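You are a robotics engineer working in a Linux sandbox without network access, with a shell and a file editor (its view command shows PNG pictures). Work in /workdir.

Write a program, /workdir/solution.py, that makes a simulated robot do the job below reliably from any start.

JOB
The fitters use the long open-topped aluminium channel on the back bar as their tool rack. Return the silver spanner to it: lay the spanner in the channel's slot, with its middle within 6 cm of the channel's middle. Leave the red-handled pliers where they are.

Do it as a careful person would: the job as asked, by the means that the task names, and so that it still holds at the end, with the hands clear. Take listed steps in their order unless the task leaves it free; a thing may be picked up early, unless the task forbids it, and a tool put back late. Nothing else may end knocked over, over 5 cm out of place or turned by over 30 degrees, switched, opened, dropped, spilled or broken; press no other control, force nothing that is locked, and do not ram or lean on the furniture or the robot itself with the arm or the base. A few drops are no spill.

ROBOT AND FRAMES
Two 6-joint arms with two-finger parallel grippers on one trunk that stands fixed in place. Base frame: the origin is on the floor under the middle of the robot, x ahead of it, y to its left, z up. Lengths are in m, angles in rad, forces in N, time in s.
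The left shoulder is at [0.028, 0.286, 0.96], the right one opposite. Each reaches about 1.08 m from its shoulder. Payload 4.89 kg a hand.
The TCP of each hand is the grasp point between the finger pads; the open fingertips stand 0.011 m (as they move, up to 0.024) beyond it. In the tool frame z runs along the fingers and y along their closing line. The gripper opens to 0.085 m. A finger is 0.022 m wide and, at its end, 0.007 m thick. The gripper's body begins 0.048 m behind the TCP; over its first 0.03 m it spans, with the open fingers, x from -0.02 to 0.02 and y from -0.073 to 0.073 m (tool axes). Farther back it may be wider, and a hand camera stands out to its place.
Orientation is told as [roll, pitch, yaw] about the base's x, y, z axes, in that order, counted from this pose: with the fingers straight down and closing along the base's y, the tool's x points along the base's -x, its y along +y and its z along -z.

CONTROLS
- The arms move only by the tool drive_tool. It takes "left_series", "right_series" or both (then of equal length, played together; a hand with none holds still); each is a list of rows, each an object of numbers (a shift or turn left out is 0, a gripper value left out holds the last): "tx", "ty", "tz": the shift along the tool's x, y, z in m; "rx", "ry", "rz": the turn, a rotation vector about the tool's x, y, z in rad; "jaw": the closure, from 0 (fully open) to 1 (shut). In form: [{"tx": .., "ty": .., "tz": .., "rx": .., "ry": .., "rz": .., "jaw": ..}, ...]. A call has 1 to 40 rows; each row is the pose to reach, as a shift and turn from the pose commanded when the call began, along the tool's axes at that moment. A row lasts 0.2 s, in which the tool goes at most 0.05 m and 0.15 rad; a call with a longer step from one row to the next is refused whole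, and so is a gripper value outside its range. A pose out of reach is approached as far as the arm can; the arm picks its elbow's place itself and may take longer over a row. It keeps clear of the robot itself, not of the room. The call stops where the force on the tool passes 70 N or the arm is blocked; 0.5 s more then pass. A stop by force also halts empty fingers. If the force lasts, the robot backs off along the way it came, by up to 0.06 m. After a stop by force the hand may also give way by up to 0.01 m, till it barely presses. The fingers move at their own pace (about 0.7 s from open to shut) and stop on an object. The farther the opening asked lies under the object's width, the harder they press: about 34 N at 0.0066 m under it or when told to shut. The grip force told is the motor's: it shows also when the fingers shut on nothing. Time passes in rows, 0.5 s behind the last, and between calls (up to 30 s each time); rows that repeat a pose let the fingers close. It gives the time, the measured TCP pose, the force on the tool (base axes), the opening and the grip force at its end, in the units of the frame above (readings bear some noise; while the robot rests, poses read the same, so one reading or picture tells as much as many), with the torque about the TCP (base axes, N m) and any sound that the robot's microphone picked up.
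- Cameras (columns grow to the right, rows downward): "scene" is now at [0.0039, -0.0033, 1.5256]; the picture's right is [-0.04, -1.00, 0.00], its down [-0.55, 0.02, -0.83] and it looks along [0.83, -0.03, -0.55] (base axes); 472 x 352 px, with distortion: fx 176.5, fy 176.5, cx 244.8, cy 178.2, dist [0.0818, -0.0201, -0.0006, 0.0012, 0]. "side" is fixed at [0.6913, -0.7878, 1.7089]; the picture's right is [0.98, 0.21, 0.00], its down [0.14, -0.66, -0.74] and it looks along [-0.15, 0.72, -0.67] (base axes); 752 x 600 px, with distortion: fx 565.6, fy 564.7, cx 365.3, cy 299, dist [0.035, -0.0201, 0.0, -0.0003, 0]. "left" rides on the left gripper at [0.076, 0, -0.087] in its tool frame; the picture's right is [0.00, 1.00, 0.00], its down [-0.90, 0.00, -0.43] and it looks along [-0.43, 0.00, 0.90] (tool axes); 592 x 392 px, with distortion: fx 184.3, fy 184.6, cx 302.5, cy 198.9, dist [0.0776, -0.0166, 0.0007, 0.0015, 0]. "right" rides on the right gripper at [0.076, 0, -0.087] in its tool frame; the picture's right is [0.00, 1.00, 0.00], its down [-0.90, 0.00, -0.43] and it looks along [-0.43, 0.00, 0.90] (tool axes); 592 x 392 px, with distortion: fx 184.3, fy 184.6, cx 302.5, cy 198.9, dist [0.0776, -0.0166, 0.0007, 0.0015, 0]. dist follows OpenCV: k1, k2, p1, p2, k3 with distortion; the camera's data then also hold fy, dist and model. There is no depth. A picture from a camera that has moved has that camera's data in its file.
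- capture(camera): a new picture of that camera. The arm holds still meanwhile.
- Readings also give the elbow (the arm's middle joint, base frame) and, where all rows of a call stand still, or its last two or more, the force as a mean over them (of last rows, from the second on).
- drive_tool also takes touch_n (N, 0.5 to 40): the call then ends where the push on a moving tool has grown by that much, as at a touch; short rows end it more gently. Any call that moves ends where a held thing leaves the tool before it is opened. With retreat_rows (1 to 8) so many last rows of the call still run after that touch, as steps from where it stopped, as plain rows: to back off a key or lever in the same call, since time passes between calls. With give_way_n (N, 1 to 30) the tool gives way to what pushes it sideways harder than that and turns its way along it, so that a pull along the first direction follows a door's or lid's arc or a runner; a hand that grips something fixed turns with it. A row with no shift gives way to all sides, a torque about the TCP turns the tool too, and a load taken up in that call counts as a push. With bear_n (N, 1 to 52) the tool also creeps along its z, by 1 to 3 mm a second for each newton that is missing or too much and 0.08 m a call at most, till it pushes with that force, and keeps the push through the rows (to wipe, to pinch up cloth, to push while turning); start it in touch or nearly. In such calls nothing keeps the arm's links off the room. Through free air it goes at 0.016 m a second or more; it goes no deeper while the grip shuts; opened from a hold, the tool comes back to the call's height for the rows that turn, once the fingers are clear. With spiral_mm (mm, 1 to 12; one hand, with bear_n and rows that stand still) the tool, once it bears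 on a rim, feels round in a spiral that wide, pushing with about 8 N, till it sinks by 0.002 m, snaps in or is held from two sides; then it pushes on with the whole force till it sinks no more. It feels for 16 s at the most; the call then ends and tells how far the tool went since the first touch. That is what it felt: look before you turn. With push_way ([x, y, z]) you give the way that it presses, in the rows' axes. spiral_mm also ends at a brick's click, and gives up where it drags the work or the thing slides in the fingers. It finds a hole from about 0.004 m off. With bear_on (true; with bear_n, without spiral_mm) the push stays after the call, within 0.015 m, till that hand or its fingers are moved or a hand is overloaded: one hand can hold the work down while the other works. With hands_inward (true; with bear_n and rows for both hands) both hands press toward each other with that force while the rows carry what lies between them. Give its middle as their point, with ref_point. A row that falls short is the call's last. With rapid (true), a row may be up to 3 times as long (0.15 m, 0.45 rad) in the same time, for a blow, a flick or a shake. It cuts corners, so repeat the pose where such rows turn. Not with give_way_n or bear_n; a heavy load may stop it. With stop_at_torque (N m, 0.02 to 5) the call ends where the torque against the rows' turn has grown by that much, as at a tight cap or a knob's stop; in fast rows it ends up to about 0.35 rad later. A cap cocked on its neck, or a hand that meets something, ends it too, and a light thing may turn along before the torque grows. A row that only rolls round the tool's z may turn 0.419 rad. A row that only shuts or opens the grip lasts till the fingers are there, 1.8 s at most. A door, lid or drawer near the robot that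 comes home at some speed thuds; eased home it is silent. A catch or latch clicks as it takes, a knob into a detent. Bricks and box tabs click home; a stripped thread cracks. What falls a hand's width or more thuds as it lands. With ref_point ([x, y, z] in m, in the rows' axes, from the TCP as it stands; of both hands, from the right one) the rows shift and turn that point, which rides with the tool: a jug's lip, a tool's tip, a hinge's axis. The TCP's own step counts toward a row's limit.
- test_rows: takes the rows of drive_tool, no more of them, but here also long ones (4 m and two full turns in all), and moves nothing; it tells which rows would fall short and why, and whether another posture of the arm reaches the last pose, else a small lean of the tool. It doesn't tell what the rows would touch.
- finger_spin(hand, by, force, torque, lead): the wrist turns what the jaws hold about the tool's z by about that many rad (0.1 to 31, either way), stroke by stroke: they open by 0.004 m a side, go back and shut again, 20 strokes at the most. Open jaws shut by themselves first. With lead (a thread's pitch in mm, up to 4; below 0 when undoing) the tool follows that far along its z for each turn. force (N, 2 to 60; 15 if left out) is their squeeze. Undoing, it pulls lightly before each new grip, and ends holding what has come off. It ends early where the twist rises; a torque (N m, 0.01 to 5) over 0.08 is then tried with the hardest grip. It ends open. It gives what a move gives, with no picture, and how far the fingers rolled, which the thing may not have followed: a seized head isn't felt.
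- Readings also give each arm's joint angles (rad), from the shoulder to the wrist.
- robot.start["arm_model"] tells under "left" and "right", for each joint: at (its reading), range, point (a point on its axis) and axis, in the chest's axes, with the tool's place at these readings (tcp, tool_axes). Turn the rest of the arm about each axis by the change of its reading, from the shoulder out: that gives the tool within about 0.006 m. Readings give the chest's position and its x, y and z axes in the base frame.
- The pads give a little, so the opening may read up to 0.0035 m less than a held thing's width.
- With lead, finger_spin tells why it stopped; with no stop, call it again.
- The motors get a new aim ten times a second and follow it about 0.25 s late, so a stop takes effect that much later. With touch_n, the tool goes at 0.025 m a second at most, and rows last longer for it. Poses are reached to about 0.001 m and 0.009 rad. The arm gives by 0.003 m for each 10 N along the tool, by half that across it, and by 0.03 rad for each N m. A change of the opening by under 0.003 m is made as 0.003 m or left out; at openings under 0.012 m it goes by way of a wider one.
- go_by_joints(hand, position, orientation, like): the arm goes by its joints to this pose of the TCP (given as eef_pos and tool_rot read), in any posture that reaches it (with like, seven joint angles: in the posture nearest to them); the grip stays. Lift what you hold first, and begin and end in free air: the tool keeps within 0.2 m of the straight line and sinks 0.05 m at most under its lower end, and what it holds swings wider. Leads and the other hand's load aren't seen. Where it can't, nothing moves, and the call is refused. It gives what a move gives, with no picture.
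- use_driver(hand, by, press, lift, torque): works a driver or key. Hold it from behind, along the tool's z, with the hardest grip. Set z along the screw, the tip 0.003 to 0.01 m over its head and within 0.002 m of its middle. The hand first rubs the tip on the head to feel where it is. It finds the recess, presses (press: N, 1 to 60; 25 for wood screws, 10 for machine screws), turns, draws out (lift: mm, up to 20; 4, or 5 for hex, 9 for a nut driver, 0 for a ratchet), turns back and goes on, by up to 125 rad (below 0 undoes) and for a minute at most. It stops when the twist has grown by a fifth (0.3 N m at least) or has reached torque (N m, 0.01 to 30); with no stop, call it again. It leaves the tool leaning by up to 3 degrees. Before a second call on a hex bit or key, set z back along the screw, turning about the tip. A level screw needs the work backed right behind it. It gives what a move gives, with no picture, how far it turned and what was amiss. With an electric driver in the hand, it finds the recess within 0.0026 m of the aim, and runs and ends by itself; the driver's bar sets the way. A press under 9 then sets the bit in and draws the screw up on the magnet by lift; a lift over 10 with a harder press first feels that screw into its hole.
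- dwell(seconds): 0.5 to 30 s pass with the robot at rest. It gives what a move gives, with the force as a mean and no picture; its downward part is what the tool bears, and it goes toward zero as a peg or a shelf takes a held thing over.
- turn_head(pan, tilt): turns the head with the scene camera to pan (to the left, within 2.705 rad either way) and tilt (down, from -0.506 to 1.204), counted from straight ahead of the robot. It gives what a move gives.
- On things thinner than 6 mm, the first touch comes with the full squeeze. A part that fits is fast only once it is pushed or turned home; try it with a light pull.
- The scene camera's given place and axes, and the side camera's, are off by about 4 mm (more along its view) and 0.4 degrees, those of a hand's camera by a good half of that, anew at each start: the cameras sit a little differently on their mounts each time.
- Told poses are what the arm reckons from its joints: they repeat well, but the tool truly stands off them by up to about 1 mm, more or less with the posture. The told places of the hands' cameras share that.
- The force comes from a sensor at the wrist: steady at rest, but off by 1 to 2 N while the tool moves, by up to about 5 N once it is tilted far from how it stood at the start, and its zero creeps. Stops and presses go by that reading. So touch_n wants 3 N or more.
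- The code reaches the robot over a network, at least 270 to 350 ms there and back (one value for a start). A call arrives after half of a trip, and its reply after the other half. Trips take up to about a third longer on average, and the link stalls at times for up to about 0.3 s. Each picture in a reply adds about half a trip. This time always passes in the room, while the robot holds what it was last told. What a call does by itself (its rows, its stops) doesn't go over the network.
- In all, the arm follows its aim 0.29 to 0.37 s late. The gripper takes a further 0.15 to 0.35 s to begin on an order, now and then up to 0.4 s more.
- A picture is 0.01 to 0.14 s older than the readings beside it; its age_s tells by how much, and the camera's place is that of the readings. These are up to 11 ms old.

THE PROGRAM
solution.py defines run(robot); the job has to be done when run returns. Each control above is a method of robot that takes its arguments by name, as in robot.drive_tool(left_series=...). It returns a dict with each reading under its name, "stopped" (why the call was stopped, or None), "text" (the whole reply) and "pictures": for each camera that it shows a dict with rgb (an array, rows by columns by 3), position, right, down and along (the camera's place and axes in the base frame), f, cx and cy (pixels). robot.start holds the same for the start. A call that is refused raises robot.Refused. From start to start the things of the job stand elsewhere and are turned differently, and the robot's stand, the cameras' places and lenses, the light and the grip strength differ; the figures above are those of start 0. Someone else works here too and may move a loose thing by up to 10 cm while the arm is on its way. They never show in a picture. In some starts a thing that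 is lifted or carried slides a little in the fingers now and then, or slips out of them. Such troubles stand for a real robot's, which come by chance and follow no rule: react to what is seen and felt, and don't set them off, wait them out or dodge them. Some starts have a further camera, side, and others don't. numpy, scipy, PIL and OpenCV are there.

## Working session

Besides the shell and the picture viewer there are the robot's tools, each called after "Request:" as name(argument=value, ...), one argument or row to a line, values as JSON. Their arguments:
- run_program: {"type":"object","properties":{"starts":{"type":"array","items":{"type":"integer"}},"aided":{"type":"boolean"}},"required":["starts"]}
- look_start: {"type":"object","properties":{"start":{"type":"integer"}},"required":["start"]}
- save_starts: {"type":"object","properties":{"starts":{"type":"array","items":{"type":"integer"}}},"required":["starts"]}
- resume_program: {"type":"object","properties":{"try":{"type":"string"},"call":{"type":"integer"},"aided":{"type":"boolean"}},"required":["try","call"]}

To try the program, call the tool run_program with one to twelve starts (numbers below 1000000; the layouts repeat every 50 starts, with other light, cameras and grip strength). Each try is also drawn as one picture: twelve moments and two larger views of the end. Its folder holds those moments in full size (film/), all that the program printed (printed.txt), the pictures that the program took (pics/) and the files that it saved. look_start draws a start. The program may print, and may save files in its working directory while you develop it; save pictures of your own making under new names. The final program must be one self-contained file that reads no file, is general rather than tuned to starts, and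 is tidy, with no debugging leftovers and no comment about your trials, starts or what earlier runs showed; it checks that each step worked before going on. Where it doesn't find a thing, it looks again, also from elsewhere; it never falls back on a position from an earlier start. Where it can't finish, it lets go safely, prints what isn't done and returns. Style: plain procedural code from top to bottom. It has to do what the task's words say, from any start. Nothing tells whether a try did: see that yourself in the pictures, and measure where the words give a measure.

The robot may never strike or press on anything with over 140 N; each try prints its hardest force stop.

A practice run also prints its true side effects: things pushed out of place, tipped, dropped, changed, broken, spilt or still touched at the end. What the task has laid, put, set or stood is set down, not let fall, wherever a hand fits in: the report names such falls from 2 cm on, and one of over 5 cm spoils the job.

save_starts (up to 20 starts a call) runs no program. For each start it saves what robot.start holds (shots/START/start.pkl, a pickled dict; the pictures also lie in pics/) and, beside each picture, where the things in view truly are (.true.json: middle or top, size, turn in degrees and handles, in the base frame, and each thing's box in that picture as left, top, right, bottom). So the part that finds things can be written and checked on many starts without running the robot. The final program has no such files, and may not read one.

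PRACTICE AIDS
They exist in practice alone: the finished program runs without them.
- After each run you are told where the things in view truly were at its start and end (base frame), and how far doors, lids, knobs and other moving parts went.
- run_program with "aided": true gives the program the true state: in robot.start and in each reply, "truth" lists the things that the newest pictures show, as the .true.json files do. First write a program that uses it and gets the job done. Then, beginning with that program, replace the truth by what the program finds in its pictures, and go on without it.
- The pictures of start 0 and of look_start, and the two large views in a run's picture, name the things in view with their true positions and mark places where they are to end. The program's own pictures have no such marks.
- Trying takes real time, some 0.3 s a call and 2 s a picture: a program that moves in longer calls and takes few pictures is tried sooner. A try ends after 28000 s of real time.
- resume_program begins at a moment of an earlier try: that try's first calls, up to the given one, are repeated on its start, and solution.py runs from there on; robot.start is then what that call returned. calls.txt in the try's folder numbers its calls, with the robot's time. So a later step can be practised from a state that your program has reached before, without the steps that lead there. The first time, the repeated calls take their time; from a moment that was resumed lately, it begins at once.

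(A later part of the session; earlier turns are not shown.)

```bash
cd /workdir && wc -l dev/main.py dev/tail.py && cat dev/main.py
```

```text
  802 dev/main.py
   41 dev/tail.py
  843 total
"""Returns the silver spanner to the slot of the aluminium channel.

The hand cameras find the counter, the channel and the spanner. One hand takes
the spanner by its shank, lines it up with the slot by sight, lowers it until the
fingers rest on the rims, and lets go. Each step is checked; after a miss or a
slip the spanner is looked for again.

A spanner pose is (x, y, z, yaw, pitch, roll) of its middle, with its x towards
the open jaw. Channel coordinates are (along, across, height): from the channel's
middle, across counted towards the robot and height from the counter.
"""
from types import SimpleNamespace

import cv2
import numpy as np
from scipy.spatial.transform import Rotation

HANDS = {"left": 1, "right": -1}
UP = np.array([0.0, 0.0, 1.0])
TOOL_DOWN = np.diag([-1.0, 1.0, -1.0])

# The arm: tool to wrist, the wrist's two offsets, and the longest useful shoulder-to-wrist stretch.
TOOL_LENGTH, WRIST_LINK, WRIST_OFFSET, FULL_STRETCH = 0.242, 0.100, 0.134, 0.808
# The nearly shut fingers: a thin pad at the tip, and a thicker back from a step above it.
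FINGERTIP, FINGER_HALF, PAD_THICKNESS, BACK_THICKNESS, BACK_STEP = 0.0235, 0.011, 0.007, 0.0125, 0.005
FULL_OPENING = 0.085

CHANNEL_LENGTH, CHANNEL_HALF, SLOT_HALF = 0.77, 0.020, 0.017
CHANNEL_HEIGHT, CHANNEL_FLOOR = 0.024, 0.003
SPANNER_HALF, SHANK_HEIGHT = 0.087, 0.004
JAW_AND_RING = np.array([[0.072, 0.0007, 0.0], [-0.076, -0.0005, 0.0]])

LOOK_HEIGHT = 0.087       # fingertips over the counter for a close look
CARRY_HEIGHT = 0.036      # underside of the spanner over the counter
LANE = 0.10               # distance from the channel at which the spanner is carried
MIDDLE_TOLERANCE = 0.045
TOUCH_N = 4


# ---------------------------------------------------------------- geometry

def wrap(angle):
    return (angle + np.pi) % (2 * np.pi) - np.pi


def heading(angle):
    return np.array([np.cos(angle), np.sin(angle), 0.0])


def channel_axes(job):
    across = heading(job.angle + np.pi / 2)
    return np.array([heading(job.angle), across if across @ job.middle < 0 else -across, UP])


def on_channel(job, along, across, height):
    return job.middle + job.top * UP + np.array([along, across, height]) @ channel_axes(job)


def channel_coordinates(job, points):
    return (points - on_channel(job, 0, 0, 0)) @ channel_axes(job).T


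def at_height(job, point, height):
    return np.array([point[0], point[1], job.top + height])


def spanner_axes(poses):
    return Rotation.from_euler("xyz", poses[..., [5, 4, 3]]).as_matrix()


def on_spanner(pose, points):
    return pose[:3] + np.asarray(points) @ spanner_axes(pose).T


# ---------------------------------------------------------------- the arms

def tool_axes(yaw, lean):
    return (Rotation.from_rotvec(lean) * Rotation.from_euler("z", yaw)).as_matrix() @ TOOL_DOWN


def arm_posture(job, hand, tip, axes=TOOL_DOWN):
    """The direction of the arm and its shoulder-to-wrist stretch with the fingertips at tip."""
    base = np.add(job.readings["arm_model"][hand]["point"][0], job.readings["chest position"])
    wrist = tip - (TOOL_LENGTH + FINGERTIP) * axes[:, 2] - base
    offset = np.arcsin(min(WRIST_OFFSET / np.hypot(wrist[0], wrist[1]), 1))
    direction = np.arctan2(wrist[1], wrist[0]) + HANDS[hand] * offset
    link = np.cross(axes[:, 2], heading(direction + np.pi / 2))
    wrist = wrist - WRIST_LINK * link / np.linalg.norm(link)
    return direction, np.hypot(wrist @ heading(direction), wrist[2])


def lean_to_reach(job, hand, tip, about=None, lean=np.zeros(3)):
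    """Adds to lean the least outward tilt, about a given axis if any, that brings tip within reach."""
    axis = heading(arm_posture(job, hand, tip)[0] - np.pi / 2)
    if about is not None:
        axis = about * np.copysign(1, about @ axis)
    for angle in np.arange(0, 0.6, 0.005):
        if arm_posture(job, hand, tip, tool_axes(0, lean + angle * axis))[1] < FULL_STRETCH:
            break
    return lean + angle * axis


def hand_pose(job, hand):
    """Fingertip position, tool axes, yaw and lean as last read."""
    axes = Rotation.from_euler("xyz", job.readings[hand + "_tool_rot"]).as_matrix() @ TOOL_DOWN
    tilt = np.cross(-UP, axes[:, 2])
    lean = tilt / np.sinc(np.arcsin(min(np.linalg.norm(tilt), 1)) / np.pi)
    level = Rotation.from_rotvec(-lean).as_matrix() @ axes @ TOOL_DOWN
    tip = np.array(job.readings[hand + "_eef_pos"]) + FINGERTIP * axes[:, 2]
    return SimpleNamespace(tip=tip, axes=axes, yaw=np.arctan2(level[1, 0], level[0, 0]), lean=lean)


def wrist_turn(job, hand, tip, yaw):
    return wrap(yaw - arm_posture(job, hand, tip)[0])


def drive(job, hand, rows, **options):
    reply = job.robot.drive_tool(**{hand + "_series": rows}, **options)
    job.readings.update(reply)
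    return reply["stopped"] is None


def closure(opening):
    return float(np.clip(1 - opening / FULL_OPENING, 0, 1))


def move(job, hand, tip, yaw=None, lean=None, opening=None, step=0.04, **options):
    """Takes the fingertips along a straight line; False if the move was stopped on the way."""
    start = hand_pose(job, hand)
    lean = lean_to_reach(job, hand, tip) if lean is None else lean
    turn = 0.0
    if yaw is not None:
        turn = (arm_posture(job, hand, tip)[0] + wrist_turn(job, hand, tip, yaw)
                - arm_posture(job, hand, start.tip)[0] - wrist_turn(job, hand, start.tip, start.yaw))
    count = int(max(np.linalg.norm(tip - start.tip) / step, (abs(turn) + np.linalg.norm(lean - start.lean)) / 0.12)) + 1
    for first in range(0, count, 24):
        now = hand_pose(job, hand)
        rows = []
        for share in np.arange(first + 1, min(first + 24, count) + 1) / count:
            axes = tool_axes(start.yaw + share * turn, start.lean + share * (lean - start.lean))
            shift = start.tip + share * (tip - start.tip) - now.tip - FINGERTIP * (axes - now.axes)[:, 2]
            values = [*(shift @ now.axes), *Rotation.from_matrix(now.axes.T @ axes).as_rotvec()]
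            rows.append(dict(zip(("tx", "ty", "tz", "rx", "ry", "rz"), map(float, values))))
            if opening is not None:
                rows[-1]["jaw"] = closure(opening)
        if not drive(job, hand, rows, **options):
            return False
    return True


def lower(job, hand, height):
    """Feels straight down to a height over the counter; True if something was touched first."""
    now = hand_pose(job, hand)
    return not move(job, hand, at_height(job, now.tip, height), lean=now.lean, step=0.003, touch_n=TOUCH_N)


def rise(job, hand, height):
    now = hand_pose(job, hand)
    if now.tip[2] < job.top + height:
        move(job, hand, at_height(job, now.tip, height), step=0.012)


def set_opening(job, hand, opening):
    drive(job, hand, [{"jaw": closure(opening)}] * 3)


def is_holding(job, hand):
    return 0.006 < job.readings[hand + "_opening"] < 0.020 and job.readings[hand + "_grip_force"] > 5


def work_with(job, hand):
    """Parks the other hand out of the way."""
    if job.hand != hand:
        other = "left" if hand == "right" else "right"
        rise(job, other, LOOK_HEIGHT)
        move(job, other, np.array([0.40, 0.58 * HANDS[other], job.top + 0.22]), 0.0, opening=FULL_OPENING)
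        job.hand = hand


# ---------------------------------------------------------------- pictures

# One finger's outline in the hand camera, shut and open, in focal lengths from the picture's centre.
FINGER_SHUT = np.array([(0, 23), (10, 22), (20, 28), (26, 55), (56, 61), (70, 70), (230, 195),
                        (0, 195), (0, 150), (4, 150), (4, 90), (0, 60)]) / 184
FINGER_OPEN = np.array([(67, 30), (78, 30), (98, 44), (126, 77), (195, 96), (215, 109), (295, 195),
                        (0, 195), (0, 130), (80, 130), (92, 105), (67, 55)]) / 184


def blur(image, sigma):
    return cv2.GaussianBlur(image, (0, 0), sigma)


def sample(image, pixels):
    return cv2.remap(image, np.float32(pixels), None, cv2.INTER_LINEAR, borderValue=0)


def make_view(picture, opening):
    """The picture with its log brightness and a mask of what the gripper leaves free."""
    view = dict(picture)
    view["shade"] = blur(np.log(np.asarray(picture["rgb"], np.float32).mean(2) + 20), 0.6)
    free = np.zeros_like(view["shade"])
    free[1:-1, 1:-1] = 1
    finger = FINGER_SHUT + (FINGER_OPEN - FINGER_SHUT) * opening / FULL_OPENING
    for side in (-1, 1):
        cv2.fillPoly(free, [np.int32(finger * [side, 1] * view["f"] + [view["cx"], view["cy"]])], 0)
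    view["free"] = cv2.erode(free, np.ones((11, 11), np.uint8))
    return view


def take_view(job, hand):
    return make_view(job.robot.capture(camera=hand)["pictures"][hand], job.readings[hand + "_opening"])


def corrected(job, hand, view):
    """The view with its camera moved to where the calibration puts it."""
    sideways, seen_top = job.calibration[hand]
    return {**view, "position": view["position"] + sideways * view["right"] + (job.top - seen_top) * UP}


def look(job, hand):
    return corrected(job, hand, take_view(job, hand))


def project(view, points):
    ray = points - view["position"]
    depth = ray @ view["along"]
    x, y = (ray @ view[axis] / np.maximum(depth, 1e-4) for axis in ("right", "down"))
    k1, k2, p1, p2, k3 = view.get("dist", np.zeros(5))
    r2 = x * x + y * y
    gain = 1 + r2 * (k1 + r2 * (k2 + r2 * k3))
    u = view["f"] * (x * gain + 2 * p1 * x * y + p2 * (r2 + 2 * x * x)) + view["cx"]
    v = view.get("fy", view["f"]) * (y * gain + p1 * (r2 + 2 * y * y) + 2 * p2 * x * y) + view["cy"]
    return np.where(((depth > 0.01) & (r2 < 3.5))[..., None], np.stack([u, v], -1), -99)


def level_grid(centre, angle, along, across):
    return centre + along[:, None, None] * heading(angle) + across[None, :, None] * heading(angle + np.pi / 2)


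def steps(half, cell):
    return np.arange(-round(half / cell), round(half / cell) + 1) * cell


def from_above(view, grid):
    """Log brightness at the grid's points, and which of them the camera sees."""
    pixels = project(view, grid)
    return sample(view["shade"], pixels), np.float32(sample(view["free"], pixels) > 0.99)


def grain(view, grid):
    """Fine detail at the grid's points, without the slow changes of the light."""
    shade, seen = from_above(view, grid)
    fine, coarse = (blur(shade * seen, sigma) / np.maximum(blur(seen, sigma), 1e-3) for sigma in (1, 4))
    return (fine - coarse) * seen, seen


def camera_offset(view):
    """How far the camera sits to the right of its told place, from the symmetry of the open fingers."""
    f, finger_depth = view["f"], 0.10
    slope = np.tanh(cv2.Sobel(view["shade"], cv2.CV_32F, 1, 0))
    spread, rows = np.meshgrid(np.arange(0.33 * f, 0.62 * f), view["cy"] + np.arange(0.12 * f, 0.38 * f))
    middles = view["cx"] + steps(12, 0.1)
    likeness = [(sample(slope, np.dstack([middle + spread, rows])) * sample(slope, np.dstack([middle - spread, rows]))).sum()
                for middle in middles]
    return (view["cx"] - middles[np.argmin(likeness)]) / f * finger_depth


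def counter_height(first, second):
    """The height at which the counter's grain coincides in two views of one camera, or None."""
    eye = (first["position"] + second["position"]) / 2
    heights = eye[2] - np.arange(0.15, 0.5, 0.002)
    scores = []
    for z in heights:
        grid = level_grid(np.array([eye[0] + 0.2, eye[1], z]), 0, steps(0.25, 0.003), steps(0.3, 0.003))
        (one, seen_one), (two, seen_two) = grain(first, grid), grain(second, grid)
        plain = np.float32(cv2.dilate(np.maximum(np.abs(one), np.abs(two)), np.ones((9, 9), np.uint8)) < 0.08)
        one, two = (image * plain * seen_one * seen_two for image in (one, two))
        scores.append((one * two).sum() / np.sqrt((one * one).sum() * (two * two).sum() + 1e-3))
    scores = np.array(scores)
    if scores.max() < 0.35:
        return None
    return np.average(heights, weights=np.clip(scores - 0.9 * scores.max(), 0, None))


# ---------------------------------------------------------------- seeing the channel

def channel_shades(across, eye_across, eye_height):
    """Expected log brightness along the sight lines through points across the channel at rim height."""
    slant = (across - eye_across) / eye_height
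    at_floor = across + slant * (CHANNEL_HEIGHT - CHANNEL_FLOOR)
    at_counter = across + slant * CHANNEL_HEIGHT
    slot, rim = np.abs(across) < SLOT_HALF, np.abs(across) < CHANNEL_HALF
    floor = slot & (np.abs(at_floor) < SLOT_HALF)
    outer_wall = (np.abs(at_counter) < CHANNEL_HALF) | (at_counter * across < 0)
    return np.float32(np.select([floor, slot, rim, outer_wall], [-0.2, -1.0, 0.0, -0.6], 0.0))


def channel_response(view, centre, angle, along, margin, cell):
    """How well the channel's cross-section matches, and whether it is seen, by place along and shift across a line."""
    rim = centre + CHANNEL_HEIGHT * UP
    section, shifts = steps(0.064, cell), steps(margin, cell)
    pad = len(section) // 2
    shade, seen = from_above(view, level_grid(rim, angle, along, steps((pad + len(shifts) // 2) * cell, cell)))
    eye = (view["position"] - rim) @ np.array([heading(angle + np.pi / 2), UP]).T
    pixel = max(np.linalg.norm(eye) / view["f"] / cell, 1.0)
    soften = cv2.getGaussianKernel(2 * int(3 * pixel) + 1, pixel, cv2.CV_32F).T
    model = np.gradient(cv2.filter2D(channel_shades(section, *eye)[None], -1, soften), axis=1)
    peak, energy = np.abs(model).max(), (model ** 2).sum()
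    seen = cv2.erode(seen, np.ones(soften.shape, np.uint8))
    slope = peak * np.tanh(np.gradient(cv2.filter2D(shade, -1, soften), axis=1) / peak) * seen
    near_edges = cv2.dilate(np.float32(np.abs(model) > 0.05 * peak), np.ones((1, 4 * int(pixel) + 1), np.uint8))
    match = cv2.filter2D(slope, -1, model) / np.sqrt(energy * (cv2.filter2D(slope ** 2, -1, near_edges) + 0.1 * energy))
    cover = np.float32(cv2.filter2D(seen, -1, model ** 2 / energy) > 0.8)
    return (match * cover)[:, pad:-pad], cover[:, pad:-pad]


def fit_channel(view, centre, angle, along, margin, cell):
    """Refines a guessed centre line; also gives the match and the cover at each place along it."""
    for margin in (margin, 6 * cell):
        match, cover = channel_response(view, centre, angle, along, margin, cell)
        columns, rows = np.meshgrid(np.arange(match.shape[1]), np.arange(len(along)))
        turns = steps(margin, cell / 2) / along[-1]
        lines = [np.dstack([columns + turn * along[:, None] / cell, rows]) for turn in turns]
        totals = np.array([sample(match, line).sum(0) for line in lines])
        best, shift = np.unravel_index(totals.argmax(), totals.shape)
        centre = centre + steps(margin, cell)[shift] * heading(angle + np.pi / 2)
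        angle += np.arctan(turns[best])
    return centre, angle, sample(match, lines[best])[:, shift], sample(cover, lines[best])[:, shift]


def channel_guesses(views, top):
    """Long dark bands with brighter counter on both sides, as (centre, angle)."""
< truncated lines 337-496 >
...----------------------------------- the steps of the job

def survey(job):
    """Looks over the counter with both hands, from further places if need be, until the channel is found."""
    for ahead, aside in ((0.52, 0.0), (0.62, 0.0), (0.44, 0.0), (0.56, 0.12), (0.56, -0.12)):
        if job.hand:
            rise(job, job.hand, LOOK_HEIGHT)
        order = sorted(HANDS, key=lambda hand: hand != job.hand)
        job.hand = None
        views = {hand: [] for hand in HANDS}
        for spacing in (0.30, 0.16):
            for hand in order:
                tip = np.array([ahead, aside + spacing * HANDS[hand], 1.25])
                move(job, hand, tip, 0.0, np.array([0, -0.17, 0]), FULL_OPENING)
            for hand in order:
                views[hand].append(take_view(job, hand))
        if not job.calibration:
            tops = {hand: counter_height(*views[hand]) for hand in HANDS}
            if None in tops.values() or abs(tops["left"] - tops["right"]) > 0.025:
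                continue
            job.top = np.mean(list(tops.values()))
            job.calibration = {hand: (np.mean([camera_offset(view) for view in views[hand]]), tops[hand]) for hand in HANDS}
        job.views = [corrected(job, hand, view) for hand in HANDS for view in views[hand]]
        found = find_channel(job.views, job.top)
        if found:
            job.middle, job.angle = found[0] * [1, 1, 0], found[1]
            return True
    return False


def places_to_search(job):
    """Likely spanner poses in the survey's pictures, then a sweep of the counter about the channel."""
    fits = []
    for view in job.views:
        for pose, score in find_spanner(job, view, view["position"] + [0.2, 0, 0], 0.3, [SHANK_HEIGHT]):
            on_line = abs(channel_coordinates(job, pose[:3])[1]) < 0.04
            fits.append((pose, score - 0.1 * on_line))
    places = []
    for pose, score in sorted(fits, key=lambda fit: -fit[1]):
        if score > 0.25 and all(np.linalg.norm(pose[:3] - other[:3]) > 0.08 for other in places):
            places.append(pose)
    sweep = [np.r_[on_channel(job, along, across, SHANK_HEIGHT), job.angle, 0, 0]
             for across in (0.02, 0.2) for along in (0, 0.18, 0.36, -0.18, -0.36)]
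    return places[:3] + sweep


def choose_hand(job, place):
    """The hand to take the spanner from a place, and whether it can also bring it to the slot."""
    take = {hand: arm_posture(job, hand, at_height(job, place, 0))[1] for hand in HANDS}
    bring = {hand: arm_posture(job, hand, on_channel(job, 0, 0, CARRY_HEIGHT))[1] for hand in HANDS}
    bringers = [hand for hand in HANDS if bring[hand] <= max(FULL_STRETCH + 0.017, min(bring.values()))]
    able = [hand for hand in bringers if take[hand] <= max(FULL_STRETCH + 0.007, min(take.values()))]
    if able:
        return min(able, key=lambda hand: max(take[hand], bring[hand]) - 0.02 * (hand == job.hand)), True
    return min(take, key=take.get), False


def grip_yaw(job, hand, spanner):
    """The hand's yaw along the spanner, with the camera over the jaw if the wrist allows."""
    if abs(wrist_turn(job, hand, spanner[:3], spanner[3] + np.pi)) < 2.75:
        return spanner[3] + np.pi
    return spanner[3]


def inspect(job, guess):
    """Follows up a guess with close looks until the spanner lies under the hand; gives its pose or None."""
    for _ in range(5):
        hand = choose_hand(job, guess)[0]
        work_with(job, hand)
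        rise(job, hand, CARRY_HEIGHT + 0.01)
        move(job, hand, at_height(job, guess, LOOK_HEIGHT), grip_yaw(job, hand, guess), opening=FULL_OPENING)
        view = look(job, hand)
        spanner, score = find_spanner(job, view, guess, 0.15, [SHANK_HEIGHT, 0.016, 0.028])[0]
        settled = np.linalg.norm(spanner[:2] - guess[:2]) < 0.025 and abs(wrap(spanner[3] - guess[3])) < 0.3
        if settled and score > 0.35 and choose_hand(job, spanner)[0] == hand:
            if abs(channel_coordinates(job, spanner[:3])[1]) < 0.13:
                refit_channel(job, view, spanner[:3], spanner)
            return spanner
        if score < (0.35 if settled else 0.24):
            return None
        guess = spanner
    return None


def locate_spanner(job):
    """The spanner's pose from a close look: where it was last known, else wherever a search leads."""
    spanner = None if job.last_seen is None else inspect(job, job.last_seen)
    if spanner is None and (job.last_seen is None or survey(job)):
        for guess in places_to_search(job):
            spanner = inspect(job, guess)
            if spanner is not None:
                break
    return spanner


def lies_in_slot(job, spanner):
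    ends = channel_coordinates(job, on_spanner(spanner, JAW_AND_RING))
    return (np.abs(ends[:, :2]) < [CHANNEL_LENGTH / 2, 0.010]).all() and (ends[:, 2] < 0.017).all()


def channel_height_at(job, points):
    along, across, _ = np.abs(channel_coordinates(job, points)).T
    heights = np.select([across < SLOT_HALF - 0.002, across < CHANNEL_HALF + 0.002], [CHANNEL_FLOOR, CHANNEL_HEIGHT], 0)
    return heights * (along < CHANNEL_LENGTH / 2 + 0.015)


def plan_grip(job, spanner):
    """A place along the shank and an opening at which the fingers get down beside it, or None."""
    plans = []
    for place in steps(0.05, 0.005):
        point = on_spanner(spanner, [place, 0, 0])
        for opening in (0.029, 0.021):
            floor = 0
            for thickness, relief in ((PAD_THICKNESS, 0), (BACK_THICKNESS, BACK_STEP)):
                footprint = level_grid(point, spanner[3], steps(FINGER_HALF, 0.001), steps(opening / 2 + thickness, 0.0005))
                floor = max(floor, channel_height_at(job, footprint.reshape(-1, 3)).max() - relief)
            shortfall = floor - max(point[2] - job.top - SHANK_HEIGHT, 0)
            failures = sum(abs(place - other) < 0.02 for other in job.failed_grips)
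            if shortfall < 0.005:
                plans.append((abs(place) - opening + 10 * max(shortfall, 0) + 0.03 * failures, place, opening))
    return min(plans)[1:] if plans else None


def pick_up(job, hand, spanner, place, opening):
    """Grips the shank, checking up to the last that it lies between the fingers, and lifts it to carrying height."""
    yaw = grip_yaw(job, hand, spanner)
    spread = [0.006, 0.006, 0.004, 0.05, 0.03, 0]
    for _ in range(3):
        point = on_spanner(spanner, [place, -0.0006, 0])
        above = point + (CARRY_HEIGHT - SHANK_HEIGHT) * UP
        move(job, hand, above, yaw, opening=opening, step=0.02)
        spanner, score = fit_spanner(look(job, hand), spanner, spread)
        if score < 0.3:
            return False
        yaw += wrap(2 * (spanner[3] - yaw)) / 2
        now = hand_pose(job, hand)
        miss = on_spanner(spanner, [place, -0.0006, 0]) - now.tip
        if abs(miss @ now.axes[:, 1]) < 0.003 and abs(miss @ now.axes[:, 0]) < 0.008:
            break

    point = on_spanner(spanner, [place, -0.0006, 0])
    shank = on_spanner(spanner, np.outer(steps(SPANNER_HALF, 0.002), [1, 0, 0]))
    on_counter = not channel_height_at(job, shank).any()
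    depth = -0.014 if on_counter else point[2] - job.top - 0.007
    move(job, hand, point + 0.025 * UP, yaw, lean_to_reach(job, hand, point), step=0.01, touch_n=TOUCH_N)
    touched = lower(job, hand, depth)
    tip = hand_pose(job, hand).tip
    spanner, score = fit_spanner(look(job, hand), spanner, spread)
    off_centre = (on_spanner(spanner, [place, 0, 0]) - tip) @ heading(yaw + np.pi / 2)
    if score < 0.28 or abs(off_centre) > opening / 2 - 0.004:
        return False

    set_opening(job, hand, 0)
    if not is_holding(job, hand):
        job.failed_grips.append(place)
        set_opening(job, hand, opening)
        return False
    lift = CARRY_HEIGHT + SHANK_HEIGHT - (shank[:, 2].min() - job.top)
    if on_counter and touched:
        job.top, lift = tip[2], CARRY_HEIGHT
    now = hand_pose(job, hand)
    middle = np.array([-place * np.sign(np.cos(spanner[3] - yaw + np.pi)), 0, -SHANK_HEIGHT])
    job.grip = SimpleNamespace(middle=middle, axes=now.axes.T @ spanner_axes(spanner))
    move(job, hand, now.tip + lift * UP, step=0.01)
    return is_holding(job, hand)


def held_pose(job, hand):
    """The pose of the spanner as it last sat in the fingers."""
    now = hand_pose(job, hand)
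    angles = Rotation.from_matrix(now.axes @ job.grip.axes).as_euler("xyz")
    return np.r_[now.tip + now.axes @ job.grip.middle, angles[::-1]]


def see_held(job, hand, view):
    """Measures how the spanner sits in the fingers; None if it is not seen there."""
    view = {**view, "free": np.ones_like(view["free"])}
    expected = held_pose(job, hand)
    spanner, score = fit_spanner(view, expected, [0.005, 0.005, 0.004, 0.03, 0.06, 0])
    if score < 0.4:
        guesses = [expected + np.r_[slide * heading(expected[3]), 0, pitch, 0]
                   for slide in (-0.015, 0, 0.015) for pitch in (-0.2, 0, 0.2)]
        fits = [fit_spanner(view, guess, [0.008, 0.008, 0.005, 0.03, 0.12, 0]) for guess in guesses]
        spanner, score = max(fits + [(spanner, score)], key=lambda fit: fit[1])
    if score < 0.3:
        return None
    spanner = fit_spanner(view, spanner, [0.002, 0.002, 0.002, 0.01, 0.03, 0])[0]
    now = hand_pose(job, hand)
    job.grip = SimpleNamespace(middle=(spanner[:3] - now.tip) @ now.axes, axes=now.axes.T @ spanner_axes(spanner))
    return spanner


def carry(job, hand, goal, step):
    """Brings the spanner, level and parallel to the channel, over a point; False if it slipped out."""
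    along = heading(job.angle)
    axis = job.grip.axes[:, 0] * np.sign(job.grip.axes[0, 0])
    now = hand_pose(job, hand)
    options = []
    for direction in (job.angle, job.angle + np.pi):
        yaw = direction + np.pi + np.arctan2(axis[1], axis[0])
        lean = -np.arcsin(axis[2]) * heading(direction + np.pi / 2)
        middle = at_height(job, goal, CARRY_HEIGHT + SHANK_HEIGHT)
        tip = middle - tool_axes(yaw, lean) @ job.grip.middle
        lean = lean_to_reach(job, hand, tip, along, lean)
        tip = middle - tool_axes(yaw, lean) @ job.grip.middle
        turn = wrist_turn(job, hand, tip, yaw)
        cost = abs(turn - wrist_turn(job, hand, now.tip, now.yaw)) + 10 * (abs(turn) > 2.85)
        options.append((cost, tip, yaw, lean))
    _, tip, yaw, lean = min(options, key=lambda option: option[0])
    move(job, hand, tip, yaw, lean, step=step)
    job.last_seen = held_pose(job, hand)
    return is_holding(job, hand)


def bare_spot(job, hands):
    """A place beside the channel where the survey saw nothing lying and that these hands reach."""
    spots = []
    for across in (LANE, LANE + 0.05):
        for along in steps(0.4, 0.025):
            spot = on_channel(job, along, across, 0)
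            grid = level_grid(spot, job.angle, steps(0.11, 0.003), steps(0.033, 0.003))
            details = [np.abs(detail).max() for detail, seen in (grain(view, grid) for view in job.views) if seen.all()]
            stretch = max(arm_posture(job, hand, spot + CARRY_HEIGHT * UP)[1] for hand in hands)
            clutter = max(np.median(details) - 0.1, 0) if details else 1
            spots.append((10 * clutter + 20 * max(stretch - FULL_STRETCH, 0) + abs(along) + across, spot))
    return min(spots, key=lambda spot: spot[0])[1]


def set_down(job, hand, hands):
    """Lays the spanner on bare counter, for one of these hands to take it afresh."""
    if carry(job, hand, bare_spot(job, hands), 0.025):
        lower(job, hand, -0.01)
        set_opening(job, hand, 0.029)
        rise(job, hand, CARRY_HEIGHT)


def lay_in_slot(job, hand):
    """Carries the spanner to the slot, lines it up by sight and lets go once it is inside. False if it is still held."""
    if not carry(job, hand, on_channel(job, 0, LANE, 0), 0.025):
        return True
    view = look(job, hand)
    spanner = see_held(job, hand, view)
    if spanner is None or abs(job.grip.axes[2, 0]) > 0.17 or (np.abs(job.grip.middle + SHANK_HEIGHT * UP) > [0.025, 0.006, 0.007]).any():
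        return False
    if not refit_channel(job, view, spanner[:3], spanner, sorted(steps(0.12, 0.02), key=abs)):
        return False

    for attempt in range(8):
        if not carry(job, hand, on_channel(job, 0, 0, 0), 0.02):
            return True
        misses = slot_misses(job, hand)
        if misses is None:
            return False
        if (misses > np.array([0.0010, 0.0020]) + 0.0003 * attempt).any():
            continue
        lower(job, hand, CHANNEL_HEIGHT - BACK_STEP - 0.006)
        if not is_holding(job, hand):
            return True
        misses = slot_misses(job, hand)
        depth = CHANNEL_HEIGHT - (hand_pose(job, hand).tip[2] - job.top)
        if misses is not None and (misses < [0.0026, 0.005]).all() and depth > 0.0025:
            job.last_seen = held_pose(job, hand)
            set_opening(job, hand, max(job.readings[hand + "_opening"], 0.0136) + 0.0042)
            return True
        rise(job, hand, CARRY_HEIGHT)
    return False


def slot_misses(job, hand):
    """How far the held spanner's jaw and ring are from the slot's centre line, both seen in one picture."""
    view = look(job, hand)
    spanner = see_held(job, hand, view)
    if spanner is None or not refit_channel(job, view, spanner[:3], spanner):
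        return None
    return np.abs(channel_coordinates(job, on_spanner(spanner, JAW_AND_RING))[:, 1])


def return_spanner(job):
    """Works until the spanner is seen in the middle of the slot. Gives None, or what is not done."""
    if not survey(job):
        return "the channel was not found"
    for _ in range(12):
        spanner = job.last_seen = locate_spanner(job)
        if spanner is None:
            return "the spanner was not found"
        hand = job.hand
        if lies_in_slot(job, spanner):
            if not survey(job):
                return "the spanner is in the slot, but its place could not be checked"
            along, across, _ = channel_coordinates(job, spanner[:3])
            if abs(along) < MIDDLE_TOLERANCE and abs(across) < SLOT_HALF:
                print(f"Done: the spanner lies in the slot, {abs(along) * 100:.1f} cm from the channel's middle.")
                return None
            continue
        grip = plan_grip(job, spanner)
        if grip is None:
            return "the fingers find no room beside the spanner"
        if pick_up(job, hand, spanner, *grip):
            if not choose_hand(job, spanner)[1]:
                set_down(job, hand, HANDS)
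            elif not lay_in_slot(job, hand):
                set_down(job, hand, [hand])
    return "the spanner could not be laid in the middle of the slot"


def run(robot):
    job = SimpleNamespace(robot=robot, readings=dict(robot.start), hand=None, top=None, calibration=None, views=[],
                          middle=None, angle=None, last_seen=None, grip=None, failed_grips=[])
    problem = return_spanner(job)
    if problem:
        print("Not done:", problem + ".")
```

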